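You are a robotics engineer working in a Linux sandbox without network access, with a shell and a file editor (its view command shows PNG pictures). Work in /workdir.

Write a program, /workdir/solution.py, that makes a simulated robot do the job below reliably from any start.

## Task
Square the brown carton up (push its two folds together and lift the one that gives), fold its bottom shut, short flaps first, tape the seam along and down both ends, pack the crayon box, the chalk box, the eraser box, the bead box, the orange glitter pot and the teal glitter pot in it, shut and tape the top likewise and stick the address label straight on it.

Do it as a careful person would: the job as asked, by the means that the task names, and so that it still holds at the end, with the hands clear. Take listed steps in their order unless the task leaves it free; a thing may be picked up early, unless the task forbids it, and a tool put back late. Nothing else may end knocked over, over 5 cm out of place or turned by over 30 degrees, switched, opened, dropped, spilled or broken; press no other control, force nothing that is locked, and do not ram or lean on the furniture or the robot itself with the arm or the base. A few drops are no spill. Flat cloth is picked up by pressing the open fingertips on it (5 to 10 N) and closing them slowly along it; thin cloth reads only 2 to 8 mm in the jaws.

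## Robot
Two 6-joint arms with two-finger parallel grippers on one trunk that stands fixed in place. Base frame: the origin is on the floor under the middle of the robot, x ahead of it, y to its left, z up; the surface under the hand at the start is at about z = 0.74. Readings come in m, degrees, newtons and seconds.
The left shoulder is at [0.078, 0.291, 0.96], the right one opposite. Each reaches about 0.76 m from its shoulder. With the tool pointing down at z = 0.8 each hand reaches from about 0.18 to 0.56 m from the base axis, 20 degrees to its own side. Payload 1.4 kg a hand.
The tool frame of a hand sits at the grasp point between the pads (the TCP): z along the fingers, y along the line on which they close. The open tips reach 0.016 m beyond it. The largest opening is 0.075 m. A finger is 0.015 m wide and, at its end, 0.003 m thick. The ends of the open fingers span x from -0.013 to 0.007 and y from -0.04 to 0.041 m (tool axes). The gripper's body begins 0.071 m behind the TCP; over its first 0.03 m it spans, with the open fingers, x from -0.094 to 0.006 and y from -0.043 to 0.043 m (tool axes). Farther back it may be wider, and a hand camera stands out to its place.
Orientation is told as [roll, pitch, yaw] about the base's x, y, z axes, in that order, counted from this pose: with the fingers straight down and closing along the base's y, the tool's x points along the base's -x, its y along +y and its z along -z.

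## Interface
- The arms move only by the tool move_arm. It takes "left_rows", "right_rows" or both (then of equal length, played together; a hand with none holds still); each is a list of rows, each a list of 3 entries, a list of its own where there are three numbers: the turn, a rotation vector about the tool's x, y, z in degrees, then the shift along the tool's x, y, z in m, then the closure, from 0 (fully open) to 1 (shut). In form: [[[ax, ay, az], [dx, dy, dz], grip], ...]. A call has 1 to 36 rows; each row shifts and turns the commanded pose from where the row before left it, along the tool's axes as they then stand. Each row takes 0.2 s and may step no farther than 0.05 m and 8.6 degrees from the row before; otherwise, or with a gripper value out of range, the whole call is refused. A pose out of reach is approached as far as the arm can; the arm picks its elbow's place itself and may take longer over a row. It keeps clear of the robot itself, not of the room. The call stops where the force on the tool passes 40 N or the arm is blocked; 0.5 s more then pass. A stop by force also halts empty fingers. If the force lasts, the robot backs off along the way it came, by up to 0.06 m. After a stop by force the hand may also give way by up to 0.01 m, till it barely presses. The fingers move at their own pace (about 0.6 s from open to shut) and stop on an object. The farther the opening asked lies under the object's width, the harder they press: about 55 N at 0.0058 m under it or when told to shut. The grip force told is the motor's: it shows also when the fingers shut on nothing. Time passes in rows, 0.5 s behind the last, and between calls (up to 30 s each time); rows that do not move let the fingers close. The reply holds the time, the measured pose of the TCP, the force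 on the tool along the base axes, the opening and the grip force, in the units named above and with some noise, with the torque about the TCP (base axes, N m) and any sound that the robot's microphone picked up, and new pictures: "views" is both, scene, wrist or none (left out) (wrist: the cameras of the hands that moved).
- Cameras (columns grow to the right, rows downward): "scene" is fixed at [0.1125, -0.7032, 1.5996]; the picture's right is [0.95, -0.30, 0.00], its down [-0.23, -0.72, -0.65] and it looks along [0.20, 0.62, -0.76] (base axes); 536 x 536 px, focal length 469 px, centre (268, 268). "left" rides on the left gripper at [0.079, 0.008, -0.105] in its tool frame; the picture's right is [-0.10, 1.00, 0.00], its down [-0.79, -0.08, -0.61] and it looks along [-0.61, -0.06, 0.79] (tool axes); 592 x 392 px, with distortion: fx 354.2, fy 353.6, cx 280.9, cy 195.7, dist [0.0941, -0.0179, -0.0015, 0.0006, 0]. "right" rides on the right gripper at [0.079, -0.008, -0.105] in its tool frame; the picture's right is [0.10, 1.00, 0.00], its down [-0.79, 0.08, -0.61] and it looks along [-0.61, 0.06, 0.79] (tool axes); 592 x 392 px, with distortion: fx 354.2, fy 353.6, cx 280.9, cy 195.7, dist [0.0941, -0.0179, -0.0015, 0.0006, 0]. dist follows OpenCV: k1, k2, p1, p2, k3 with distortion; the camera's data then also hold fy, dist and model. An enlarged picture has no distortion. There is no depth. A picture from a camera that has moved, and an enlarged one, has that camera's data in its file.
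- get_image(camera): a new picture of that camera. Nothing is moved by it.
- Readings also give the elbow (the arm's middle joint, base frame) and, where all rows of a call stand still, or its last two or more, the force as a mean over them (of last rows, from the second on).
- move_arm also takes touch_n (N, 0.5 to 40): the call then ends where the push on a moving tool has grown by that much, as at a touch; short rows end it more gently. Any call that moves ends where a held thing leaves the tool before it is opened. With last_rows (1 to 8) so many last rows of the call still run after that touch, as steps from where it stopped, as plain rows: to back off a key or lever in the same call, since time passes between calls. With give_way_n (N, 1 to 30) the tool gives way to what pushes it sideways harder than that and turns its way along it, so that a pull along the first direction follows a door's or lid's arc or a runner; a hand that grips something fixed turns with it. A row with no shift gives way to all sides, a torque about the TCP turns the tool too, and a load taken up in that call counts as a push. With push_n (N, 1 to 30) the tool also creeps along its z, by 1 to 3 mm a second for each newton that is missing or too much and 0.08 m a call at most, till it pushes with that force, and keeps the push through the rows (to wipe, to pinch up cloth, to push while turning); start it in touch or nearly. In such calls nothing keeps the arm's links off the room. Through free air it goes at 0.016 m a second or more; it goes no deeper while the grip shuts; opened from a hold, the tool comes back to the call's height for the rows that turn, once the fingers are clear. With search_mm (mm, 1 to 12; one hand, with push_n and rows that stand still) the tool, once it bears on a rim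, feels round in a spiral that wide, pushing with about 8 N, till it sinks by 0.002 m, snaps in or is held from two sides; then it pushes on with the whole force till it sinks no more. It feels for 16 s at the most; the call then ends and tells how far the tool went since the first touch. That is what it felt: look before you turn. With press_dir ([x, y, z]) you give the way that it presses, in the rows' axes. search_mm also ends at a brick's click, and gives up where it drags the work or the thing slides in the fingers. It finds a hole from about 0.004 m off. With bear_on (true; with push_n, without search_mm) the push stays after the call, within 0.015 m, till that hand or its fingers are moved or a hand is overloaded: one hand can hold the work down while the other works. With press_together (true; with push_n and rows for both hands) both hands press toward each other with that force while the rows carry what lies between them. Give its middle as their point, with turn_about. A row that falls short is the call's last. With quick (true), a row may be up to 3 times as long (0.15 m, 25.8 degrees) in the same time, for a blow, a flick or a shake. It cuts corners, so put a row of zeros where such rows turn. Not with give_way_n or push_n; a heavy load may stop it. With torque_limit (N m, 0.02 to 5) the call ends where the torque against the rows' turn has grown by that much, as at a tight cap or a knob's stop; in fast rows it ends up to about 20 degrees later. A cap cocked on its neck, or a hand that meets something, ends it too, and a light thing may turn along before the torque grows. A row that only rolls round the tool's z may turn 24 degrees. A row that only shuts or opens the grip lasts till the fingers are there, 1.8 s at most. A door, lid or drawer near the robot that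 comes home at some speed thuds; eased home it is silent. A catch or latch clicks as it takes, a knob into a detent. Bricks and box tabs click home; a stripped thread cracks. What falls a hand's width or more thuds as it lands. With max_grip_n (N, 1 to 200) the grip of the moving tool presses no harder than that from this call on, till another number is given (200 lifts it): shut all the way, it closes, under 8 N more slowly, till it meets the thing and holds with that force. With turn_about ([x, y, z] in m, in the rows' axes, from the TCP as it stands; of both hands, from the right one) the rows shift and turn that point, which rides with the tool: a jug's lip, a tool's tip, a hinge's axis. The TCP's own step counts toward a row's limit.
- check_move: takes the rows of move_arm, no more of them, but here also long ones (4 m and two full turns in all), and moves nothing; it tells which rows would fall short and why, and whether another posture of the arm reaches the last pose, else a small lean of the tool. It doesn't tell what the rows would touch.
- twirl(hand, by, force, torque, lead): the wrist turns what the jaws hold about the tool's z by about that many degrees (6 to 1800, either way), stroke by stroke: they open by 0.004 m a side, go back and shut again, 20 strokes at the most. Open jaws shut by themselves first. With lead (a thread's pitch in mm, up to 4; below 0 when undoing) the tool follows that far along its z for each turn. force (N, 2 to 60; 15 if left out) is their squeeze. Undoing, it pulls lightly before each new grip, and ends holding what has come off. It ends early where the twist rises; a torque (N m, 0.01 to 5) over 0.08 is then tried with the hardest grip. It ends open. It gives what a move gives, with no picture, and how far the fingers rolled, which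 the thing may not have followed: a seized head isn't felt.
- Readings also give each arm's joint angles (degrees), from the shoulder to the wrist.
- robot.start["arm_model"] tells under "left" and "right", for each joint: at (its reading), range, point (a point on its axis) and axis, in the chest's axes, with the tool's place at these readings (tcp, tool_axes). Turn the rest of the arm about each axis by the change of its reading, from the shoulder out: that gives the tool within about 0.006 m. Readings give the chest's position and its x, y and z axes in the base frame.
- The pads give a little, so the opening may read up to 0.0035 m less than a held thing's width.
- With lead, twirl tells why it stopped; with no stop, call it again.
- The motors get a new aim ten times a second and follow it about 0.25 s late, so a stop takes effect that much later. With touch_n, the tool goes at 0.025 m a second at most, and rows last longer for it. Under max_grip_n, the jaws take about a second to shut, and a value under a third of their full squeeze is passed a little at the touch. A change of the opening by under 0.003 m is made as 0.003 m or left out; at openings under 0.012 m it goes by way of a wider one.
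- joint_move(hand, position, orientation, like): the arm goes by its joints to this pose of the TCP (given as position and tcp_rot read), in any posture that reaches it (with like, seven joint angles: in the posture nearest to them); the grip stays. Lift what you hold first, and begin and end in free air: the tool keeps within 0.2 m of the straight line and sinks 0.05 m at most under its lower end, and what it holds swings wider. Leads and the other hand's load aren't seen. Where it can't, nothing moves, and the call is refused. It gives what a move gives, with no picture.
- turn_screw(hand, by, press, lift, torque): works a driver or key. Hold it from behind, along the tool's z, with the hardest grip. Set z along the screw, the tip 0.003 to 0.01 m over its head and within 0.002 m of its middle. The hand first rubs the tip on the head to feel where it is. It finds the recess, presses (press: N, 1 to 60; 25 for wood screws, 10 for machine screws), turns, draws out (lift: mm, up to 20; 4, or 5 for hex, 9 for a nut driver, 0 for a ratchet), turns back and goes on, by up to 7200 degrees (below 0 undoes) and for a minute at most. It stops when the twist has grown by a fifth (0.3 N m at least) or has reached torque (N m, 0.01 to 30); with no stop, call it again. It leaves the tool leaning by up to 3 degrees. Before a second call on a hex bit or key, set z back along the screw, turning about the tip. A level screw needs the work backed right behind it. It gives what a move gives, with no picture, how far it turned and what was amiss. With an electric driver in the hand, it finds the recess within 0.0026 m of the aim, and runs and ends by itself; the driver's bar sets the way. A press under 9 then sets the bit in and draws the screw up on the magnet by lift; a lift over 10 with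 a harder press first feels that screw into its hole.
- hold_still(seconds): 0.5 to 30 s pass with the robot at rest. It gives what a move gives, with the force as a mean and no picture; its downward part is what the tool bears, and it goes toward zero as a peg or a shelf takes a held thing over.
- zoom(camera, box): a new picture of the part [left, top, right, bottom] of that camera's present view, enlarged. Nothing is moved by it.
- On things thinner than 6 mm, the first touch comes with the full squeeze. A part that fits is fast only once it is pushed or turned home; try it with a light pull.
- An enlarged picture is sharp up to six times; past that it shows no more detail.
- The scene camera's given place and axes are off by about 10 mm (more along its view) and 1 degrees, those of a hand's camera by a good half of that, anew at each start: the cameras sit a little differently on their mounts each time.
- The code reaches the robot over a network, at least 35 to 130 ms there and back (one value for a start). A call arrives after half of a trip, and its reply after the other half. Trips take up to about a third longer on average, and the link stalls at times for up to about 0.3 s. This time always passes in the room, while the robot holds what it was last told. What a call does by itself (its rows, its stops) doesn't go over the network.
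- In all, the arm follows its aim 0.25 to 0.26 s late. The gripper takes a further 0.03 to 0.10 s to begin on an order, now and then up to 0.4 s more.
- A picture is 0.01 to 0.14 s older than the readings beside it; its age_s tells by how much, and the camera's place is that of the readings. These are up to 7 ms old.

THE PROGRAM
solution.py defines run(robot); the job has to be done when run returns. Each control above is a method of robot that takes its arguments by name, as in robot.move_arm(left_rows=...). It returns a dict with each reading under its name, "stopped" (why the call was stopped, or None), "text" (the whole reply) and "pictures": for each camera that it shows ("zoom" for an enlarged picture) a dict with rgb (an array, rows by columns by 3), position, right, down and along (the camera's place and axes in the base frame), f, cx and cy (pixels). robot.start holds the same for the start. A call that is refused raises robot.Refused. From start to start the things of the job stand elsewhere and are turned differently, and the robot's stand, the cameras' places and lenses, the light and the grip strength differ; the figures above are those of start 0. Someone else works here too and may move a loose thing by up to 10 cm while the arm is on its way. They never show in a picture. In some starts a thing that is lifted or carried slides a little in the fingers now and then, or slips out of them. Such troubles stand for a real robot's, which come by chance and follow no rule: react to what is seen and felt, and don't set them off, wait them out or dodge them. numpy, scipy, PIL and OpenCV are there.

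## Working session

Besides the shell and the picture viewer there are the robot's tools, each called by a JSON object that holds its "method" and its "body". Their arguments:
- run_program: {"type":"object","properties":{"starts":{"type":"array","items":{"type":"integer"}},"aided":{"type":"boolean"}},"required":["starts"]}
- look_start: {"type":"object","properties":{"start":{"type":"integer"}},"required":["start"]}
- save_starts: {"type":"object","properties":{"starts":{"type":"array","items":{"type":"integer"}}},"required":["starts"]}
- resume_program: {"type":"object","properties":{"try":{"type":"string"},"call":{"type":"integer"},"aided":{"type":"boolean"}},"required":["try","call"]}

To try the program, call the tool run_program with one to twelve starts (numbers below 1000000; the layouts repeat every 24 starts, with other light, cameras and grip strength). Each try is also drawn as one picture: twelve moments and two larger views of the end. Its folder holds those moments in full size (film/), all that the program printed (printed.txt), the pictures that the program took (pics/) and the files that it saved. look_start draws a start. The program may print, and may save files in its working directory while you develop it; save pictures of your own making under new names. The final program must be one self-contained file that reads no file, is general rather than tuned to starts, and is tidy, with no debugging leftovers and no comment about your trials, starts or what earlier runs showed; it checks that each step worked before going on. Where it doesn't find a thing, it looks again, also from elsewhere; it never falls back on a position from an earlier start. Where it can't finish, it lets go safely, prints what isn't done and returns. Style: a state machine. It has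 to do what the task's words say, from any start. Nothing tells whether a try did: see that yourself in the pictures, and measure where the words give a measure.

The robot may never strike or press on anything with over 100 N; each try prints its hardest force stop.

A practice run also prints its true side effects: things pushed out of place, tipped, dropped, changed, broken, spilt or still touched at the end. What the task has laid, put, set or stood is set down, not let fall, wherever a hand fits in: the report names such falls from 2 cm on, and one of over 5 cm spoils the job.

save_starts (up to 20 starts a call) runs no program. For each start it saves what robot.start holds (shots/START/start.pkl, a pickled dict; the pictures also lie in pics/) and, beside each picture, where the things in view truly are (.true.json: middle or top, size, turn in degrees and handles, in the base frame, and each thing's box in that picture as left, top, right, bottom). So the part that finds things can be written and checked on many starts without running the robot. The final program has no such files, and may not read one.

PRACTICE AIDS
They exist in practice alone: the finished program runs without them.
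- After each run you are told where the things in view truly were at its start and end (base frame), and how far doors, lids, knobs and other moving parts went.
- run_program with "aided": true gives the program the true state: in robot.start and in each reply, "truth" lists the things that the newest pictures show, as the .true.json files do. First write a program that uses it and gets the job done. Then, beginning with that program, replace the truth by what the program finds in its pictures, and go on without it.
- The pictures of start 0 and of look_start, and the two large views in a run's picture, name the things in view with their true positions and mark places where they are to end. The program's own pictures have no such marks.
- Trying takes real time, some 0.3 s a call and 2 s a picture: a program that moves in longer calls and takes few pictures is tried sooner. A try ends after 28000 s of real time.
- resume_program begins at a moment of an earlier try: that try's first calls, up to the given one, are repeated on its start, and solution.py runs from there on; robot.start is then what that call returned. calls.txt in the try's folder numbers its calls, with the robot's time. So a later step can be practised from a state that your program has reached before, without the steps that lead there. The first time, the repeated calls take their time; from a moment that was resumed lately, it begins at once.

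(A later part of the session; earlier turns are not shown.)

```bash
cd /workdir && cat dev/sq2.py dev/e28b.py dev/gunlib.py dev/reach7.py dev/off.py dev/e37.py | head -330
```

```text
LONG, SHORT = .2135, .1535
def square(job, body, snapit=True):
    F=job.flat; U=F.R[:,0]
    def finger(u,z,lean): return tip_at(F@vec(u,0,z),F.R@rot(Z,90)@rot(X,lean)@DOWN)
    def gap(): return norm(body.left.tip-body.right.tip)
    body.travel('left',finger(-.2,.12,-8),1); body.travel('right',finger(.2,.12,30),1)
    body.move(finger(-.192,.015,-8),finger(.197,.015,30)); body.settle('left','right')
    body.move([finger(-.192,.002,-8),finger(-.184,.003,-8)],[finger(.197,.002,30),finger(.183,.002,30)],speed=.04)
    body.move([18*U,18*U,18*U],[-18*U,finger(.178,.04,30),finger(.172,.06,30)],speed=.035); arms('gap %.3f'%gap())
    A=lambda th: -.184+.065*min(th-15,75)/75
    def C(th): return finger(A(th)+.004+LONG+.153*cos(th)+.002*sin(th),.002+.153*sin(th),np.interp(th,[0,90,135],[30,40,35]))
    steps=[(35,10),(45,6),(60,4),(75,3),(90,2),(105,2)]
    body.move([(finger(A(th),.004,-8-37*(th-15)/90),f*U) for th,f in steps],[(C(th),-f*U-3*Z*(th>70)) for th,f in steps],speed=.07); arms('105')
    a=A(90)
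    body.move([(finger(a-.03,.02,-45),0*U),finger(a-.07,.07,-30),finger(a-.10,.15,-15)],-3.5*Z)
    body.move(right=[C(th) for th in (115,125,134)],speed=.08); arms('135',['right']); snap('135',F.p+.08*Z,.33)
    E=C(134); body.move(right=[(E.shifted(.01*U+.03*Z),0*U),E.shifted(.06*U+.075*Z),E.shifted(.16*U+.09*Z)],speed=.1)
    return F@level(a+.004+LONG/2,0,.0787,0)
def pinch(K,bend,skew,side,u=0):
    d=cos(bend)*Y-sin(bend)*Z
    return K@Pose(-.048*d+u*X,axes(cos(skew)*d+sin(skew)*X,y=side*np.cross(X,d)))
def lift_path(K,E,bend,lean,ks):
    out=[]
    for k in ks:
        tilt=np.interp(k,[0,.7,1],[0,85,90]); yaw=wrap(heading(E.R[:,0])-K.yaw)*np.interp(k,[0,.3,.9],[0,0,1])
        p=K.p+np.interp(k,[0,.15,.9],[0,0,1])*(E.p-K.p); p[2]=np.interp(k,[0,.15,.35,.5,.7,.9,1],[K.p[2],.95,.985,.985,.955,.93,E.p[2]])
        out.append((Pose(p,rot(Z,yaw)@K.R@rot(X,-tilt)),np.interp(k,[0,.3,1],[bend,10,lean])))
    return out
def plan_pinch(body,hand,T,th,E,u=0):
    K=T@Pose(vec(.0768*cos(th),-.0465,.0768*sin(th)),np.eye(3)); EK=E@Pose(vec(.0768*cos(th),.0768*sin(th),.1678),rot(X,-90))
    opts=[(b,sk,sd,ln) for b in (15,25,35,45) for sk in range(-45,46,15) for sd in (1,-1) for ln in (-15,0,15)]
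    ks=[0,.15,.35,.5,.7,.9,1]
    e=body.easiest(hand,[[pinch(K,b,sk,sd,u).shifted(-.06*K.R[:,1])]+[pinch(Q,bb,sk,sd,u) for Q,bb in lift_path(K,EK,b,ln,ks)] for b,sk,sd,ln in opts])
    score=np.minimum(e,10)*3-np.array([.5*b-.2*ln for b,sk,sd,ln in opts]); k=score.argmax()
    return K,EK,opts[k],e[k]
def experiment(job, body, state):
    T=job.T; c=T.p
    snap('lying',c,.33); T,th,_=tube_truth(T)
    body.obstacles['tube']=block(T,(-.13,-.125,-.08),(.15,.125,.08))
    E=level(.40,0,TABLE,-20)
    K,EK,(b,sk,sd,ln),e=plan_pinch(body,'left',T,th,E,.02); log(b,sk,sd,ln,e)
    P=pinch(K,b,sk,sd,.02); V=K.R[:,1]
    body.travel('left',P.shifted(-.06*V+.06*Z),0); body.move(left=P.shifted(-.06*V-.008*Z)); body.settle('left')
    body.move(left=[P.shifted(-.005*Z),P,1,1,1,1],speed=.06); arms('shut')
    body.obstacles.pop('tube')
    body.move(left=[pinch(Q,bb,sk,sd,.02) for Q,bb in lift_path(K,EK,b,ln,[.15,.25,.35,.42,.5,.6,.7,.8,.9,1])],speed=.1,spin=30); body.settle('left'); arms('stood',['left']); snap('stood',c,.33); T,th,_=tube_truth(Pose(E.p+.12*Z,E.R@rot(X,-90)),th)
    job.T=T; job.th=th; checkpoint('stood')
    S=stand_frame(T); c=S.p+.14*Z
    S=S.shifted(S.R@vec(.0768*cos(th),.0768*(sin(th)-1),0))
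    body.obstacles['tube']=block(S,(-.165,-.08,0),(.11,.08,.245))
    ang=[0,15,30,45,60,75,90,105,120,135,150,165]; H=hinge(S,90,'L')
    way=plan_fold(body,'right',H,ang,.055,-.025,[flap_block(hinge(S,90,k),0,.105) for k in 'FK'])
    body.travel('right',way[0].shifted(-.07*H.R[:,0]),1); body.settle('right')
    for ks in ([0],[1,2],[3,4],[5,6],[7,8],[9,10,11]):
        body.move(right=[way[k] for k in ks],speed=.06); arms(ang[ks[-1]]); snap(ang[ks[-1]],c,.25); tube_truth(T,th)
    job.S=S; checkpoint('over')
    body.move(right=[way[k] for k in (10,9,8,7,6,5,4,3)]+[way[3].shifted(.05*Z-.03*H.R[:,0])],speed=.08)
    snap('off',c,.25); tube_truth(T,th); checkpoint('off')
ROLLER=vec(.137,-.051,.029)
def gun_grip(rev,al=0,x=-.055):
    return tip_at(vec(x,-.017,.005),rot(Y,-al)@rot(Z,180*rev)@DOWN)
def gun_true():
    t=SPY.truth['red tape gun']; log('   gun',t['call'],t['centre'],t['yaw'],t['tilt'],t.get('handles')); return t
def gun_on(B,x,z,lam):
    R=np.column_stack([-(sin(lam)*X+cos(lam)*Z),-(cos(lam)*X-sin(lam)*Z),Y])
    return B@Pose(vec(x,0,z)-R@ROLLER,R)
def take(body,P,grip=1):
    up=P.shifted(.07*Z); body.travel('right',up,.35); body.move(right=P.shifted(.025*Z)); body.settle('right'); body.move(right=P,speed=.05); body.settle('right',tries=1); arms('at',['right'])
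    body.move(right=[1,1,1,1]); arms('shut',['right'])
GUN_BALLS=vec((.137,-.051,.012,.016),(.137,-.051,.044,.016),(.105,-.035,.028,.03),(.032,.009,.028,.06),(-.09,-.017,.029,.02),(-.135,-.017,.029,.02))
def holding(r,H):
    r.held=H; r.weight=4.3; r.weight_at=H@vec(.02,0,.028); r.presses_at=H@ROLLER; r.load=np.c_[H@GUN_BALLS[:,:3],GUN_BALLS[:,3]]
import sys; sys.path.insert(0,'/workdir/dev')
from off import *
exec(open('/workdir/dev/gunlib.py').read())
b=fake_body(); r=b.right
for al in (0,15):
  H=gun_grip(1,al).inverse(); holding(r,H)
  print('al',al)
  for x in (.40,.44,.48,.52):
    for y in (-.06,0,.06):
      row=[]
      for yaw in (0,-15,-25,-35,-45,-60):
        res=[]
        for top in (.91,.837):
            B=level(x,y,top,yaw+180)
            W=[gun_on(B,px,pz,th)@H.inverse() for px,pz,th in ((-.122,-.05,-25),(-.12,.01,-10),(-.1,.012,10),(0,.012,25),(.11,.012,45),(.122,-.05,58),(.122,-.05,35))]
            e=b.ease('right',stack(W),[block(BASE,(.2,-1,.5),(1,1,.74))],width=.022); res.append('%3d@%d'%(e.min(),e.argmin()))
        row.append('/'.join(res))
      print(x,y,' | '.join(row))
import sys,json,glob,pickle; sys.path.insert(0,'/workdir/tmp')
from lib import *
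np.set_printoptions(precision=3, suppress=True, linewidth=200)
class FakeRobot:
    def __init__(s,n=12): s.start=pickle.load(open('/workdir/shots/%d/start.pkl'%n,'rb'))
def fake_body():
    b=Body(FakeRobot())
    for h,a in b.arms.items(): a.q=a.aim=a.angles(PARK[h])
    return b
def truth(n):
    T={}
    for f in sorted(glob.glob('/workdir/shots/%d/pics/*.true.json'%n)):
        j=json.load(open(f))
        for t in (j['things'] if isinstance(j,dict) else j): T[t['name']]=t
    return T
FREE = np.zeros(3)
def over(C, x, y, h):
    return C.pose @ vec(x, y, HINGE_HEIGHT[NEAR] + h)
def mark(body, C):
    body.obstacles = {k: v for k, v in body.obstacles.items() if not k.startswith('c') or k == 'card'}
    body.obstacles.update({'carton%d' % k: b for k, b in enumerate(C.panels)})
def fold_shorts(body, C):
    angles = (0, 15, 30, 45, 60, 75, 90, 105, 115); hands = dict(zip(HANDS, (NEAR, FAR)))
    st = fold_steps(C, (NEAR, FAR), angles); mark(body, C)
    ways, room = body.orient_both({h: st[s] for h, s in hands.items()}); log('room', room)
    for h in HANDS: body.approach(h, ways[h][0], 1, .03)
    body.move(ways['left'][0], ways['right'][0])
    body.move(*[[(P, 2.7 * min(a / 30, 1) * C.flap_frame(s, 1, a).R[:, 0]) for P, a in zip(ways[h][1:], angles)] for h, s in hands.items()], speed=.06)
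    arms('shorts')
    body.move(*[[(P, FREE) for P in ways[h][-2:3:-1]] + [drawn_back(ways[h][3], .06)] for h in HANDS], speed=.12)
def straddle(C, roll, az, y, h, tilt, w, x=.07):
    R = pointing(C.pose.yaw + 90 + az, tilt, roll); n = R[:, 1] * np.sign(R[:, 1] @ C.pose.R[:, 1])
    return tip_at(over(C, x, y, h) + n * w / 2, R)
def fold_longs(body, C, dbg=lambda t: None):
    mark(body, C); U = C.pose.R[:, 1]
    keys = [(.058, .09, 40, .075), (.058, -.008, 40, .075), (.073, -.008, 43, .06), (.073, -.008, 47, .016)]
    half = C.folded([LEFT], 45); shut = C.folded([LEFT], 90)
    up = [C.flap(LEFT), C.flap(RIGHT)]; wall = [C.wall(NEAR)]; hf = [half.flap(LEFT)]
    steps = [(over(C, -.068, -.005, .075), up, wall), (over(C, -.068, -.005, -.008), up, wall), (over(C, -.068, -.005, -.008), up[1:] + hf, wall),
             (over(C, -.08, -.012, .085), up[1:] + hf, wall), (over(C, -.08, .03, .085), up[1:], hf), (over(C, -.08, .03, .052), up[1:], hf), (over(C, -.08, .03, .002), up[1:], wall)]
    best = None
    for roll in (90, -90):
        W = [straddle(C, roll, 0, *k) for k in keys]; W.append(drawn_back(W[-1], .11)); q = body.right.angles(stack(W))
        L, room = body.orient('left', steps, q[[4, 1, 3, 3, 3, 3, 4]]); rr = room_in_joints(q); log(roll, ints(rr), 'left', round(room))
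        if best is None or min(rr.min(), room) > best[0]: best = (min(rr.min(), room), W, L)
    _, W, L = best
    body.approach('left', L[0], 1, .02); body.move(left=[L[0], (L[1], -2.5 * Z)], speed=.07)
    body.approach('right', W[0], 0, .03); body.move(right=[W[0], (W[1], -2.5 * Z)], speed=.07); dbg('both')
    body.move(L[2], [(W[2], closure(.06))], speed=.04); dbg('wall')
    body.move(right=[(W[2].toward(W[3], k), closure(.06 + k * (.016 - .06)), -3.5 * Z) for k in np.linspace(.2, 1, 5)] + [W[3]]); dbg('pinched')
    body.move(left=[(L[3], FREE), L[4]], speed=.1); body.move(left=(L[5], -3.5 * Z), speed=.05); dbg('taken')
    body.move(right=[(closure(.024), FREE), W[4]], speed=.1); dbg('out')
    body.move(left=[(L[6], -6 * Z), -10 * Z], speed=.06); dbg('left shut')
    angles = (0, 15, 30, 45, 60, 75, 92); mark(body, shut)
    st = [(shut.on_flap(RIGHT, a, .058 - .006 * a / 90, .035) - (k == 0) * .025 * U, [], [shut.flap(RIGHT, 1, a), shut.wall(RIGHT)]) for k, a in enumerate((0,) + angles)]
    R, room = body.orient('right', st, [body.left.q] * len(st)); log('right', round(room))
    body.approach('right', R[0], 1, .03)
    body.move(right=[R[0]] + [(P, 4 * min(a / 40, 1) * C.flap_frame(RIGHT, 1, a).R[:, 0]) for P, a in zip(R[1:], angles)], speed=.06); dbg('right shut')
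    body.move([(L[5], FREE), L[4], drawn_back(L[4], .04)], [(R[5], FREE), R[3], drawn_back(R[3], .06)], speed=.12)
def flap_grip(C, side, u, skew, flip):
    F = C.flap_frame(side); return F @ Pose(vec(0, u, .055), axes(vec(0, sin(skew), -cos(skew)), y=flip * X))
def shift_carton(body, C, goal):
    mark(body, C); T = goal @ C.pose.inverse(); best = None
    for h in HANDS:
        opts = [(s, u, k, f) for s in range(4) if abs(C.upper[s]) < 20 for u in (-.03, 0, .03) for k in range(-50, 51, 10) for f in (1, -1)]
        G = [flap_grip(C, *o) for o in opts]
        e = body.easiest(h, [[drawn_back(P, .07), P, (T @ P).shifted(.012 * Z), drawn_back(T @ P, .07)] for P in G])
        k = (np.minimum(e, 12) - [.05 * abs(o[2]) + 30 * abs(o[1]) for o in opts]).argmax(); log(h, opts[k], round(e[k]))
        if best is None or e[k] > best[0]: best = (e[k], h, G[k])
    _, h, P = best; Q = T @ P
    body.approach(h, P, closure(.04), .07); body.move(**{h: [P, 1, 1, 1, 1]}, speed=.1)
    body.move(**{h: [P.shifted(.015 * Z), Q.shifted(.015 * Z), Q.shifted(-.003 * Z)] + [closure(.04)] * 3 + [drawn_back(Q, .07)]}, speed=.1)
    return h
def grip_flap(body, h, C, side):
    opts = [(side, u, k, f) for u in (-.03, -.015, 0, .015, .03) for k in range(-50, 51, 10) for f in (1, -1)]
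    G = [flap_grip(C, *o) for o in opts]
    e = body.easiest(h, [[drawn_back(P, .07), P] for P in G], [C.flap(s) for s in range(4) if s != side], width=.04, partner=body.other(h).q)
    k = (np.minimum(e, 14) - [.03 * abs(o[2]) + 60 * abs(o[1]) for o in opts]).argmax(); log(h, opts[k], round(e[k]))
    body.approach(h, G[k], closure(.04), .07); body.move(**{h: [G[k], 1, 1, 1, 1]}, speed=.1)
    return G[k]
def let_flap_go(body, h):
    P = body.arms[h].aimed; body.move(**{h: [(closure(.04), FREE)] * 3 + [drawn_back(P, .07)]}, speed=.1)
def fold_one(body, h, C, side, angles=(0, 15, 30, 45, 60, 75, 90, 105, 115), force=2.7):
    mark(body, C); st = fold_steps(C, (side,), angles)[side]
    W, room = body.orient(h, st, [body.other(h).q] * len(st)); log(h, 'room', round(room))
    body.approach(h, W[0], 1, .03)
    body.move(**{h: [W[0]] + [(P, force * min(a / 20, 1) * C.flap_frame(side, 1, a).R[:, 0]) for P, a in zip(W[1:], angles)]}, speed=.06)
    arms('folded'); true_carton(C, 'folded')
    body.move(**{h: [(P, FREE) for P in W[-2:3:-1]] + [drawn_back(W[3], .05)]}, speed=.12)
def brace(body, h, C, side):
    H = C.hinge(side); mark(body, C)
    W, room = body.orient(h, [(H @ vec(-d, 0, -.014), [C.flap(s) for s in range(4)], [C.wall(side)]) for d in (.03, .008)], [body.other(h).q] * 2); log(h, 'brace', round(room))
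    body.approach(h, W[0], 1, .03); body.move(**{h: [W[0], W[1], 1.5 * H.R[:, 0]]}, speed=.06); return W
def experiment(job, body, state):
    C=job.C; grip_flap(body,'right',C,FAR); C=upright(true_carton(C,'gripped')); job.C=C; checkpoint('gripped')
    angles=(0,15,30,45,60,75,90,105,115)
    mark(body, C); st = fold_steps(C, (NEAR,), angles)[NEAR]
    W, room = body.orient('left', st, [body.right.q] * len(st)); H=C.hinge(NEAR)
    for P in W[:5]: log(ints(1000*H.local(P@TIP)), 'z',ints(100*H.R.T@P.R[:,2]),'x',ints(100*H.R.T@P.R[:,0]))
    body.approach('left', W[0], 1, .03); body.move(left=W[0])
    for k,P in enumerate([W[1].shifted(-.008*H.R[:,0]),W[1],W[1].toward(W[2],.5),W[2],W[2].toward(W[3],.5),W[3]]):
        body.move(left=(P,min(k*.7,2.7)*H.R[:,0]),speed=.03); arms(k); D=true_carton(C,k,.18); log('   tip on flap',ints(1000*D.flap_frame(NEAR).local(body.left.tip)))
```

View /workdir/start0/pics/000_scene.png

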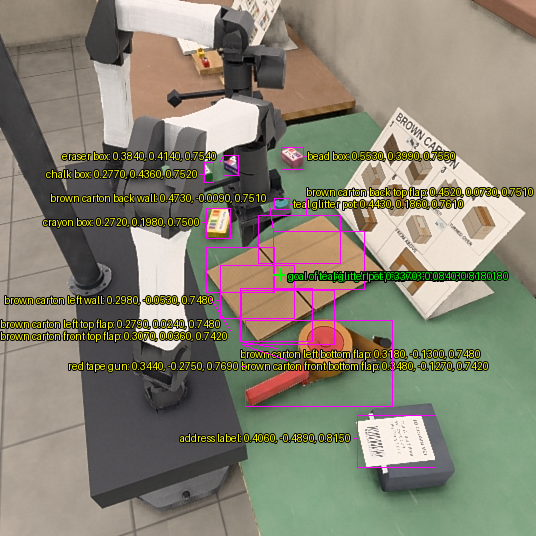

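```bash
cd /workdir && ls runs | tail -5; ls runs/051_start14 runs/051_start14/film; cat runs/051_start14/log.txt | cut -c1-250; ls tmp | head -80; python3 - <<'E'
import json,glob
for f in sorted(glob.glob('shots/14/pics/*.true.json')):
    j=json.load(open(f)); 
    for t in (j['things'] if isinstance(j,dict) else j):
        print({k:v for k,v in t.items() if k not in('box',)})
    break
E
```

```text
047_start14
048_start14
049_start14
050_start14
051_start14
runs/051_start14:
calls.txt
ck_0148_pre.pkl
ck_0162_near.pkl
film
film.png
log.txt
pics
printed.txt
s0145_leaned.jpg
s0148_pre.jpg
s0159_folded.jpg
s0162_near.jpg
solution.py

runs/051_start14/film:
00_219s.png
01_219s.png
02_231s.png
03_231s.png
04_247s.png
05_247s.png
06_261s.png
07_261s.png
08_277s.png
09_277s.png
10_279s.png
11_279s.png
(0, 0, 30, -1) -6
fence 6
#144 t247 leaned l (574,60,870) e(-3,1,-12) r(0,2,1) f(1,-1,0) w0 | r (451,87,922) e(-3,-2,-5) r(-4,-1,-1) f(1,-2,4) w2
   #145 leaned  Kb:-8 Fb:0 Lb:51 Kt:1 Lt:-1 Kw:93 Lw:87 Rw:87 in (484,38,901) -50.0 F (444,-33,864) tilt 90
    tube (506,14,864) yaw -50 axis (-1,2,-100) th 87 n9 res 0.6
   #148 pre  Kb:-8 Fb:1 Lb:24 Rb:0 Kt:1 Kw:92 Lw:88 Rw:88 in (484,38,901) -50.0 F (441,-27,861) tilt 90
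    tube (501,21,861) yaw -50 axis (0,0,-100) th 88 n9 res 0.8
== pre #148 t251 wall 35
right brace 12
left room 14
#158 t275 folded l (450,72,871) e(-14,10,-12) r(2,4,1) f(2,-1,-3) w0 | r (568,-62,881) e(-7,5,-9) r(0,2,1) f(2,1,0) w0
   #159 folded  Kb:-8 Lb:22 Kt:-0 Ft:-2 Lt:32 Kw:98 Lw:82 in (522,-74,864) -1.0 F (437,-70,850) tilt 81
    tube (507,-39,850) yaw -1 axis (-41,91,-7) th 82 n8 res 0.6
   #162 near  Kb:-8 Fb:-1 Lb:15 Rb:1 Ft:-1 Lt:20 Kw:97 Lw:83 in (531,-70,863) -1.0 F (475,-53,851) tilt 83
    tube (552,-50,851) yaw -25 axis (-4,100,-6) th 83 n9 res 0.8
== near #162 t278 wall 58
end #162 t278 wall 58
lib.py
m.png
scenes0.png
scenes1.png
scenes2.png
scenes3.png
z.png
{'name': 'brown carton', 'centre': [0.458, 0.111, 0.742], 'size': [0.21, 0.091, 0.004], 'yaw': -97.0, 'tilt': 0, 'foot_top_z': [0.74, 0.743]}
{'name': 'crayon box', 'centre': [0.397, 0.357, 0.75], 'size': [0.092, 0.052, 0.02], 'yaw': -139.0, 'tilt': 0, 'foot_top_z': [0.74, 0.76]}
{'name': 'brown carton inside', 'top': [0.419, 0.116, 0.818], 'size': [0.198, 0.138], 'yaw': -97.0}
{'name': 'chalk box', 'centre': [0.515, 0.395, 0.752], 'size': [0.084, 0.044, 0.024], 'yaw': -133.0, 'tilt': 0, 'foot_top_z': [0.74, 0.764]}
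{'name': 'eraser box', 'centre': [0.652, 0.281, 0.754], 'size': [0.07, 0.045, 0.028], 'yaw': -88.0, 'tilt': 0, 'foot_top_z': [0.74, 0.768]}
{'name': 'bead box', 'centre': [0.668, 0.488, 0.755], 'size': [0.06, 0.04, 0.03], 'yaw': 157.0, 'tilt': 0, 'foot_top_z': [0.74, 0.77]}
{'name': 'orange glitter pot', 'centre': [0.612, 0.379, 0.761], 'size': [0.038, 0.038, 0.042], 'yaw': -89.0, 'tilt': 0, 'foot_top_z': [0.74, 0.782]}
{'name': 'teal glitter pot', 'centre': [0.458, 0.507, 0.761], 'size': [0.038, 0.038, 0.042], 'yaw': 27.0, 'tilt': 0, 'foot_top_z': [0.74, 0.782]}
{'name': 'address label', 'centre': [0.58, -0.406, 0.815], 'size': [0.076, 0.114, 0.0], 'yaw': -89.0, 'tilt': 0, 'foot_top_z': [0.814, 0.816]}
{'name': 'brown carton back bottom flap', 'centre': [0.357, -0.027, 0.751], 'handles': [[0.323, -0.057, 0.751]], 'moves': 'turns', 'axis': [-0.12, -0.99, 0.0], 'pivot': [0.395, -0.032, 0.751], 'now': 0.0, 'shut_open': [90.0, 0.0]}
{'name': 'brown carton back wall', 'centre': [0.44, -0.037, 0.751], 'moves': 'turns', 'axis': [-0.99, 0.12, 0.0], 'pivot': [0.427, -0.142, 0.749], 'now': 178.0, 'shut_open': [90.0, 0.0]}
{'name': 'brown carton front bottom flap', 'centre': [0.375, 0.122, 0.742], 'handles': [[0.35, 0.159, 0.742]], 'moves': 'turns', 'axis': [0.12, 0.99, 0.0], 'pivot': [0.413, 0.117, 0.742], 'now': 0.0, 'shut_open': [90.0, 0.0]}
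{'name': 'brown carton left bottom flap', 'centre': [0.383, 0.151, 0.748], 'handles': [[0.35, 0.131, 0.749]], 'moves': 'turns', 'axis': [-0.12, -0.99, 0.03], 'pivot': [0.421, 0.146, 0.748], 'now': 0.0, 'shut_open': [90.0, 0.0]}
{'name': 'brown carton left wall', 'centre': [0.462, 0.141, 0.748], 'moves': 'turns', 'axis': [-0.99, 0.12, 0.0], 'pivot': [0.453, 0.067, 0.749], 'now': 2.0, 'shut_open': [90.0, 0.0]}
{'name': 'brown carton back top flap', 'centre': [0.523, -0.048, 0.751], 'handles': [[0.553, -0.052, 0.751]], 'moves': 'turns', 'axis': [0.12, 0.99, 0.0], 'pivot': [0.485, -0.043, 0.751], 'now': 0.0, 'shut_open': [90.0, 0.0]}
{'name': 'brown carton front top flap', 'centre': [0.542, 0.101, 0.742], 'handles': [[0.571, 0.097, 0.742]], 'moves': 'turns', 'axis': [-0.12, -0.99, 0.0], 'pivot': [0.504, 0.106, 0.742], 'now': 0.0, 'shut_open': [90.0, 0.0]}
```

```bash
cd /workdir && python3 - <<'E'
import re
s=open('src/d_body.py').read()
a=s.index('    def route(self, hand, goal):'); b=s.index('    def approach(self')
new='''    @property
    def outlines(self):
        """What a hand in free air keeps away from."""
        return [CLUTTER, *(getattr(thing, "hull", thing) for thing in self.things.values())]

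    @property
    def solids(self):
        """The same in detail, for a hand that is in among it."""
        return [TABLE_TOP, *(part for thing in self.things.values() for part in getattr(thing, "panels", [thing]))]

    def way_out(self, hand, q, width=None):
        """Motor angles of a short straight way from these angles into free air."""
        arm, more = self.arms[hand], dict(partner=self.other(hand).q, width=width)
        if self.clearance(hand, q[None], self.outlines, **more)[0] > FREE_AIR:
            return q[None]
        pose, count = arm.pose_at(q), 1500
        mix, scatter, length = self.random.uniform((0, 0, .015), (1, 1, .2), (count, 3)).T[:, :, None]
        shift = length * unit(mix * Z - (1 - mix) * pose.R[:, 2] + .5 * scatter * self.random.normal(size=(count, 3)))
        turn = 2.5 * length * scatter * self.random.normal(size=(count, 3))

        def angles(chosen, parts):
            R = Rotation.from_rotvec((turn[chosen, None] * parts[:, None] ** 2).reshape(-1, 3)).as_matrix()
            tips = pose @ TIP + (shift[chosen, None] * parts[:, None]).reshape(-1, 3)
            return arm.angles(tip_at(tips, R @ pose.R))

        least_room = min(3.0, room_in_joints(q))
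        ends = angles(np.arange(count), np.ones(1))
        lack = np.maximum(FREE_AIR - self.clearance(hand, ends, self.outlines, **more),
                          .01 * (least_room - room_in_joints(ends))).clip(0)
        cost = length[:, 0] + .1 * np.linalg.norm(turn, axis=1) + 20 * lack
        chosen, parts = np.argsort(cost)[:160], np.linspace(0, 1, 11)
        ways = angles(chosen, parts)
        gaps = self.clearance(hand, ways, self.solids, **more).reshape(len(chosen), -1)
        wanted = np.minimum(.015, gaps[:, :1] + .25 * length[chosen] * parts)
        lack = np.maximum(wanted - gaps, .01 * (least_room - room_in_joints(ways).reshape(gaps.shape))).max(1)
        best = np.argmin(cost[chosen] + 20 * lack)
        if lack[best] > .004 or cost[chosen[best]] > .25: log("way_out", hand, "lack %.3f cost %.2f start %.3f" % (lack[best], cost[chosen[best]], gaps[0, 0]))
        return ways.reshape(len(chosen), -1, 6)[best]

    def route(self, hand, start, goal, width=None):
        """Motor angles of a way through free air: straight, or by one or two stops."""
        more = dict(obstacles=self.outlines, partner=self.other(hand).q, width=width)
        ends = np.array([start, goal])
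        at_ends = self.clearance(hand, ends, **more) - .003
        room = min(3.0, *room_in_joints(ends))

        def shortfall(stops):
            q = np.vstack([np.linspace(a, b, int(np.abs(b - a).max() / 2.5) + 2) for a, b in zip(stops, stops[1:])])
            wanted = np.minimum(.03, (at_ends + .0007 * np.abs(q[:, None] - ends).max(-1)).min(1))
            return max((wanted - self.clearance(hand, q, **more)).max(), .01 * (room - room_in_joints(q).min()))

        ways = [[start, goal]]
        for k in range(400):
            spread = vec(20, 22, 22, 25, 18, 10) * (.2 + k / 200)
            parts = [self.random.uniform(.15, .85)] if k % 2 else [.15, .85]
            lifted = spread * (self.random.normal(size=6) - vec(0, .7, .2, .3, 0, 0))
            ways.append([start] + [start + part * (goal - start) + lifted
                                   + .4 * spread * self.random.normal(size=6) for part in parts] + [goal])
        ways.sort(key=lambda stops: sum(norm((b - a) * vec(2, 2, 2, 1, 1, .5)) for a, b in zip(stops, stops[1:])))
        best, least = None, np.inf
        for k in range(1200):
            stops = ways[k] if k < len(ways) else [start, *(
                stop + 5 * self.random.normal(size=6) for stop in (best if len(best) > 2 else ways[1])[1:-1]), goal]
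            lack = shortfall(stops)
            if lack < least:
                best, least = stops, lack
            if least <= .00001 * k:
                return best
        raise Trouble(f"no free way for the {hand} arm")

    def leave(self, hand):
        """Draw the hand out from among things."""
        return self.follow(hand, [(self.way_out(hand, self.arms[hand].aim), .45, self.arms[hand].grip)])

    def travel(self, hand, pose, grip=None, pace=1.0):
        """Go to a pose through free air, round whatever is in the way."""
        arm = self.arms[hand]
        goal = arm.angles(pose)
        if room_in_joints(goal) < -3:
            raise Trouble(f"the {hand} arm cannot reach")
        width = None if grip is None else WIDEST * (1 - grip)
        out, into = self.way_out(hand, arm.aim), self.way_out(hand, goal, width)[::-1]
        across = self.route(hand, out[-1], into[0], None if grip is None else max(width, arm.width))
        grip = arm.grip if grip is None else grip
        return self.follow(hand, [(out, .45, arm.grip), (np.array(across), pace, grip), (into, .45, grip)])

    def follow(self, hand, legs):
        """Run legs of (stops, pace, grip), straight in the motors' angles from stop to stop."""
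        path = []
        for stops, pace, grip in legs:
            if len(stops) < 2:
                continue
            q = np.vstack([np.linspace(a, b, 12, endpoint=False) for a, b in zip(stops, stops[1:])] + [stops[-1]])
            p, R, _, _ = chain(hand, q)
            turns = Rotation.from_matrix(R[:-1].transpose(0, 2, 1) @ R[1:]).magnitude()
            rows = np.max([np.linalg.norm(np.diff(p, axis=0), axis=1) / .042, np.degrees(turns) / 7.5,
                           np.abs(np.diff(q, axis=0)).max(1) / 11], 0) / pace
            rows = np.r_[0, np.cumsum(rows)]
            times = np.r_[np.linspace(0, rows[-1], int(rows[-1]) + 2)[1:], rows[-1]]
            path += [(vec(*(np.interp(t, rows, joint) for joint in q.T)), grip, FREE) for t in times]
        return not path or self.play({hand: path})

'''
s=s[:a]+new+s[b:]
s=s.replace("ELBOW_ROOM = .025","TABLE_TOP = block(BASE, (.15, -1, .5), (1.2, 1, TABLE))\nELBOW_ROOM, FREE_AIR = .025, .022\nFREE = np.zeros(3)")
s=s.replace('self.obstacles = {"card"','self.things = {"card"')
open('src/d_body.py','w').write(s)
s=open('src/b_arm.py').read()
s=s.replace("return Pose(np.asarray(point, float) - R @ TIP, R)","return Pose(np.asarray(point, float) - R @ TIP, R)")
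open('src/b_arm.py','w').write(s)
s=open('dev/devlib.py').read()
s=s.replace("        if 'left_position' in robot.start: job","        if 'things' not in job.body.__dict__: job.body.things = {'card': job.body.obstacles['card']}\n        if 'left_position' in robot.start: job")
open('dev/devlib.py','w').write(s)
s=open('dev/flaps.py').read()
a=s.index('def mark'); b=s.index('def fold_shorts')
s=s[:a]+"def mark(body, C):\n    body.things['carton'] = C\n"+s[b:]
s=s.replace("FREE = np.zeros(3)\n","")
a=s.index('def fold_shorts'); b=s.index('def straddle')
s=s[:a]+'''def fold_shorts(body, C):
    hands = dict(zip(HANDS, (NEAR, FAR))); mark(body, C)
    parts = np.linspace(0, 1, 9); angles = {s: C.upper[s] + (115 - C.upper[s]) * parts for s in (NEAR, FAR)}
    st = {s: fold_steps(C, (s,), angles[s])[s] for s in angles}
    ways, room = body.orient_both({h: st[s] for h, s in hands.items()}); log('room', room)
    for h in HANDS: body.approach(h, ways[h][0], 1, 0)
    body.move(*[[(P, 2.7 * min(k * 4, 1) * C.flap_frame(s, 1, a).R[:, 0]) for P, a, k in zip(ways[h][1:], angles[s], parts)] for h, s in hands.items()], speed=.06)
    arms('shorts'); true_carton(C, 'squeezed')
    body.move(*[[(P, FREE) for P in ways[h][-2:2:-1]] for h in HANDS], speed=.12)
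'''+s[b:]
open('dev/flaps.py','w').write(s)
E
grep -n "obstacles" src/e_flat.py src/h_job.py
cat > dev/x38.py <<'E'
def experiment(job, body, state):
    C=job.C; mark(body,C)
    def step(tag):
        C=job.C=upright(true_carton(job.C,tag)); mark(body,C); checkpoint(tag); return C
    if state=='pre':
        body.leave('right'); C=step('left'); fold_shorts(body,C); C=upright(true_carton(C,'rel')); mark(body,C); body.leave('left'); body.leave('right'); C=step('shorts'); state='shorts'
        if min(C.upper[:2])<40: return
    def dbg(t): arms(t); true_carton(C,t)
    fold_longs(body,C,dbg); step('longs')
E
cat dev/flaps.py dev/x38.py > tmp/e.py; dev/b.sh tmp/e.py runs/051_start14/ck_0148_pre.pkl
```

```text
src/e_flat.py:100:    obstacles = [CLUTTER, *body.obstacles.values()]
src/e_flat.py:107:            if body.clearance(hand, arm.angles(pose), obstacles, body.other(hand).q)[0] > .04:
resume: runs/051_start14/ck_0148_pre.pkl
```

{"method": "resume_program", "body": {"try": "051_start14", "call": 148, "aided": true}}

```text
start 14: the program ran to its end; ended at 285 s after 17 calls; force stops 0; side effects: none; picture: runs/052_start14/film.png
truly, at the start (base frame, m): brown carton middle [0.458, 0.111, 0.742], turned -97.0 degrees; crayon box middle [0.397, 0.357, 0.75], turned -139.0 degrees; brown carton inside top [0.419, 0.116, 0.818], turned -97.0 degrees; chalk box middle [0.515, 0.395, 0.752], turned -133.0 degrees; eraser box middle [0.652, 0.281, 0.754], turned -88.0 degrees; bead box middle [0.668, 0.488, 0.755], turned 157.0 degrees; orange glitter pot middle [0.612, 0.379, 0.761], turned -89.0 degrees; teal glitter pot middle [0.458, 0.507, 0.761], turned 27.0 degrees; address label middle [0.58, -0.406, 0.815], turned -89.0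 degrees; brown carton back bottom flap middle [0.357, -0.027, 0.751], turned to 0.0 degrees (shut 90.0, open 0.0); brown carton back wall middle [0.44, -0.037, 0.751], turned to 178.0 degrees (shut 90.0, open 0.0); brown carton front bottom flap middle [0.375, 0.122, 0.742], turned to 0.0 degrees (shut 90.0, open 0.0); brown carton left bottom flap middle [0.383, 0.151, 0.748], turned to 0.0 degrees (shut 90.0, open 0.0); brown carton left wall middle [0.462, 0.141, 0.748], turned to 2.0 degrees (shut 90.0, open 0.0); brown carton back top flap middle [0.523, -0.048, 0.751], turned to 0.0 degrees (shut 90.0, open 0.0); brown carton front top flap middle [0.542, 0.101, 0.742], turned to 0.0 degrees (shut 90.0, open 0.0)
truly, at the end (base frame, m): brown carton middle [0.4, 0.032, 0.861], turned -52.0 degrees; crayon box middle [0.397, 0.357, 0.75], turned -139.0 degrees; brown carton inside top [0.46, 0.08, 0.901], turned -52.0 degrees; chalk box middle [0.515, 0.395, 0.752], turned -133.0 degrees; eraser box middle [0.652, 0.281, 0.754], turned -88.0 degrees; bead box middle [0.668, 0.488, 0.755], turned 157.0 degrees; orange glitter pot middle [0.612, 0.379, 0.761], turned -89.0 degrees; teal glitter pot middle [0.458, 0.507, 0.761], turned 27.0 degrees; address label middle [0.58, -0.406, 0.815], turned -89.0 degrees; brown carton right bottom flap middle [0.528, -0.007, 0.941], turned to 0.4 degrees (shut 90.0, open 0.0); brown carton front bottom flap middle [0.399, 0.032, 0.945], turned to -1.4 degrees (shut 90.0, open 0.0); brown carton back bottom flap middle [0.53, 0.125, 0.945], turned to -8.5 degrees (shut 90.0, open 0.0); brown carton left bottom flap middle [0.415, 0.136, 0.926], turned to 54.1 degrees (shut 90.0, open 0.0); brown carton right wall middle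 [0.529, -0.007, 0.861], turned to 87.2 degrees (shut 90.0, open 0.0); brown carton left wall middle [0.397, 0.161, 0.861], turned to 87.2 degrees (shut 90.0, open 0.0); brown carton right top flap middle [0.528, -0.007, 0.782], turned to 0.7 degrees (shut 90.0, open 0.0)
truly, parts that move: brown carton back bottom flap turns from 90 (shut) to 0 (open) degrees: 0 at the start, -10.4 to 0 on the way, -8.5 at the end; brown carton back wall turns from 90 (shut) to 0 (open) degrees: 178 at the start, 92.1 to 178 on the way, 92.8 at the end; brown carton front bottom flap turns from 90 (shut) to 0 (open) degrees: 0 at the start, -1.4 to 0.6 on the way, -1.4 at the end; brown carton left bottom flap turns from 90 (shut) to 0 (open) degrees: 0 at the start, 0 to 103.2 on the way, 54.1 at the end; brown carton left wall turns from 90 (shut) to 0 (open) degrees: 2 at the start, 2 to 87.9 on the way, 87.2 at the end; brown carton back top flap turns from 90 (shut) to 0 (open) degrees: 0 at the start, 0 to 1.1 on the way, 1.1 at the end; brown carton front top flap turns from 90 (shut) to 0 (open) degrees: 0 at the start, 0 to 0.1 on the way, 0.1 at the end; brown carton right bottom flap turns from 90 (shut) to 0 (open) degrees: 0 at the start, 0 to 9.9 on the way, 0.4 at the end
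```

```bash
cd /workdir && dev/l.sh 4 0.6
```

```text
/workdir/runs/052_start14
   #150 left  Kb:-8 Fb:1 Lb:24 Rb:0 Kt:1 Kw:92 Lw:88 Rw:88 in (484,38,901) -50.0 F (441,-27,861) tilt 90
    tube (501,21,861) yaw -50 axis (0,0,-100) th 88 n9 res 0.8
== left #150 t253 wall 2
room 6.50633266494404
#159 t278 shorts l (461,69,879) e(-3,7,-5) r(1,1,1) f(1,-1,-5) w0 | r (552,-22,909) e(14,-2,25) r(3,-3,-1) f(3,4,-11) w0
   #160 squeezed  Kb:-8 Fb:-1 Lb:83 Rb:0 Rt:1 Kw:93 Lw:87 Rw:87 in (474,60,901) -48.0 F (399,30,861) tilt 90
    tube (460,76,861) yaw -50 axis (0,0,-100) th 87 n9 res 0.8
   #162 rel  Kb:-8 Fb:-1 Lb:54 Rb:0 Ft:0 Kw:93 Lw:87 Rw:87 in (474,60,901) -48.0 F (400,32,861) tilt 90
    tube (463,77,861) yaw -52 axis (0,0,-100) th 87 n9 res 0.7
   #165 shorts  Kb:-8 Fb:-1 Lb:54 Rb:0 Kw:93 Lw:87 Rw:87 in (460,80,901) -52.0 F (400,32,861) tilt 90
    tube (463,77,861) yaw -52 axis (0,0,-100) th 87 n8 res 0.6
== shorts #165 t285 wall 31
end #165 t285 wall 31
```

View /workdir/tmp/m.png

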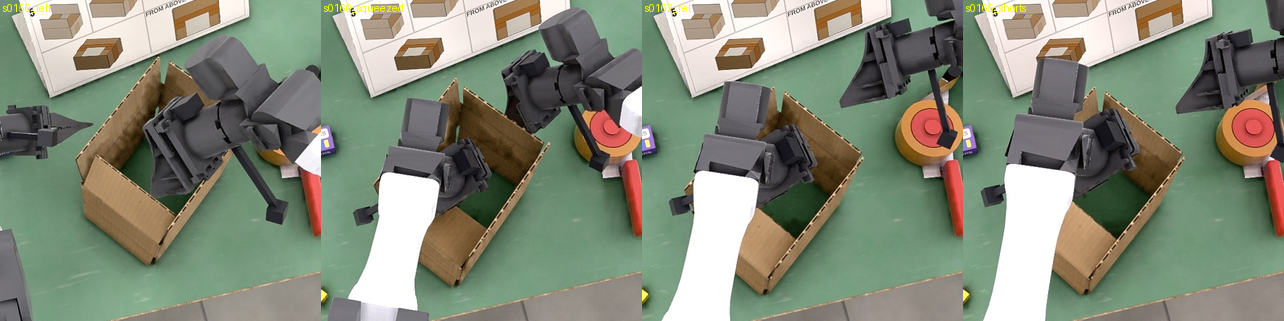

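```bash
cd /workdir && sed -i 's/obstacles = \[CLUTTER, \*body.obstacles.values()\]/obstacles = body.outlines/' src/e_flat.py && python3 - <<'E'
s=open('dev/flaps.py').read()
s=s.replace("body.approach(h, W[0], 1, .03)","body.approach(h, W[0], 1, 0)").replace("W[-2:2:-1]] + [drawn_back(W[3], .05)]}","W[-2:2:-1]]}")
s=s.replace("body.approach('left', L[0], 1, .02)","body.approach('left', L[0], 1, 0)").replace("body.approach('right', R[0], 1, .03)","body.approach('right', R[0], 1, 0)")
open('dev/flaps.py','w').write(s)
E
cat > dev/x38.py <<'E'
def experiment(job, body, state):
    C=job.C; mark(body,C)
    def step(tag):
        C=job.C=upright(true_carton(job.C,tag)); mark(body,C); checkpoint(tag); return C
    for h,side,was,tag in (('right',FAR,'left','far'),('left',NEAR,'far','shorts')):
        if state!=was: continue
        o=body.other(h).hand; W=brace(body,o,C,1-side); fold_one(body,h,C,side); body.move(**{o:[(W[0],FREE)]}); C=step(tag); state=tag
        if C.upper[side]<40: return
    def dbg(t): arms(t); true_carton(C,t)
    body.leave('right'); fold_longs(body,C,dbg); step('longs')
E
cat dev/flaps.py dev/x38.py > tmp/e.py; dev/b.sh tmp/e.py runs/052_start14/ck_0150_left.pkl
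```

```text
resume: runs/052_start14/ck_0150_left.pkl
```

{"method": "resume_program", "body": {"try": "052_start14", "call": 150, "aided": true}}

```text
start 14: the program ran to its end; ended at 277 s after 10 calls; force stops 0; side effects: none; picture: runs/053_start14/film.png
truly, at the start (base frame, m): brown carton middle [0.458, 0.111, 0.742], turned -97.0 degrees; crayon box middle [0.397, 0.357, 0.75], turned -139.0 degrees; brown carton inside top [0.419, 0.116, 0.818], turned -97.0 degrees; chalk box middle [0.515, 0.395, 0.752], turned -133.0 degrees; eraser box middle [0.652, 0.281, 0.754], turned -88.0 degrees; bead box middle [0.668, 0.488, 0.755], turned 157.0 degrees; orange glitter pot middle [0.612, 0.379, 0.761], turned -89.0 degrees; teal glitter pot middle [0.458, 0.507, 0.761], turned 27.0 degrees; address label middle [0.58, -0.406, 0.815], turned -89.0 degrees; brown carton back bottom flap middle [0.357, -0.027, 0.751], turned to 0.0 degrees (shut 90.0, open 0.0); brown carton back wall middle [0.44, -0.037, 0.751], turned to 178.0 degrees (shut 90.0, open 0.0); brown carton front bottom flap middle [0.375, 0.122, 0.742], turned to 0.0 degrees (shut 90.0, open 0.0); brown carton left bottom flap middle [0.383, 0.151, 0.748], turned to 0.0 degrees (shut 90.0, open 0.0); brown carton left wall middle [0.462, 0.141, 0.748], turned to 2.0 degrees (shut 90.0, open 0.0); brown carton back top flap middle [0.523, -0.048, 0.751], turned to 0.0 degrees (shut 90.0, open 0.0); brown carton front top flap middle [0.542, 0.101, 0.742], turned to 0.0 degrees (shut 90.0, open 0.0)
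truly, at the end (base frame, m): brown carton middle [0.491, 0.002, 0.861], turned -14.0 degrees; crayon box middle [0.397, 0.357, 0.75], turned -139.0 degrees; brown carton inside top [0.51, 0.076, 0.901], turned -14.0 degrees; chalk box middle [0.515, 0.395, 0.752], turned -133.0 degrees; eraser box middle [0.652, 0.281, 0.754], turned -88.0 degrees; bead box middle [0.668, 0.488, 0.755], turned 157.0 degrees; orange glitter pot middle [0.612, 0.379, 0.761], turned -89.0 degrees; teal glitter pot middle [0.458, 0.507, 0.761], turned 27.0 degrees; brown carton left wall middle [0.431, 0.092, 0.861], turned to 69.5 degrees (shut 90.0, open 0.0); brown carton left bottom flap middle [0.439, 0.087, 0.94], turned to 15.2 degrees (shut 90.0, open 0.0); brown carton front bottom flap middle [0.49, 0.0, 0.945], turned to -3.1 degrees (shut 90.0, open 0.0); brown carton left top flap middle [0.43, 0.093, 0.782], turned to -1.3 degrees (shut 90.0, open 0.0); brown carton right bottom flap middle [0.637, 0.038, 0.941], turned to 1.4 degrees (shut 90.0, open 0.0); brown carton right wall middle [0.638, 0.038, 0.861], turned to 69.5 degrees (shut 90.0, open 0.0); brown carton back wall middle [0.578, 0.128, 0.861], turned to 110.5 degrees (shut 90.0, open 0.0); brown carton back bottom flap middle [0.579, 0.134, 0.945], turned to -8.5 degrees (shut 90.0, open 0.0)
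truly, parts that move: brown carton back bottom flap turns from 90 (shut) to 0 (open) degrees: 0 at the start, -8.5 to 0 on the way, -8.5 at the end; brown carton back wall turns from 90 (shut) to 0 (open) degrees: 178 at the start, 92.2 to 178 on the way, 110.5 at the end; brown carton front bottom flap turns from 90 (shut) to 0 (open) degrees: 0 at the start, -4.7 to 0.6 on the way, -3.1 at the end; brown carton left bottom flap turns from 90 (shut) to 0 (open) degrees: 0 at the start, 0 to 23.5 on the way, 15.2 at the end; brown carton left wall turns from 90 (shut) to 0 (open) degrees: 2 at the start, 2 to 87.8 on the way, 69.5 at the end; brown carton back top flap turns from 90 (shut) to 0 (open) degrees: 0 at the start, 0 to 1.1 on the way, 1.1 at the end; brown carton front top flap turns from 90 (shut) to 0 (open) degrees: 0 at the start, -0.4 to 0.4 on the way, -0.4 at the end; brown carton right bottom flap turns from 90 (shut) to 0 (open) degrees: 0 at the start, 0 to 1.4 on the way, 1.4 at the end
```

```bash
cd /workdir && dev/l.sh 4 0.6
```

```text
/workdir/runs/053_start14
left brace 14
right room 7
#156 t273 folded l (429,109,890) e(1,0,0) r(0,0,0) f(3,-2,-2) w0 | r (541,-36,865) e(3,-16,-19) r(-2,2,-2) f(1,2,-3) w0
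   #157 folded  Fb:-5 Lb:15 Rb:1 Ft:-0 Lt:-1 Lw:64 Rw:64 in (500,80,901) -14.0 F (481,5,861) tilt 90
    tube (530,64,861) yaw -14 axis (0,0,-100) th 64 n8 res 0.9
   #160 far  Fb:-3 Lb:15 Rb:1 Lt:-1 Kw:110 Lw:70 Rw:70 in (510,76,901) -14.0 F (491,2,861) tilt 90
    tube (534,65,861) yaw -15 axis (0,0,-100) th 70 n8 res 0.8
== far #160 t277 wall 24
end #160 t277 wall 24
```

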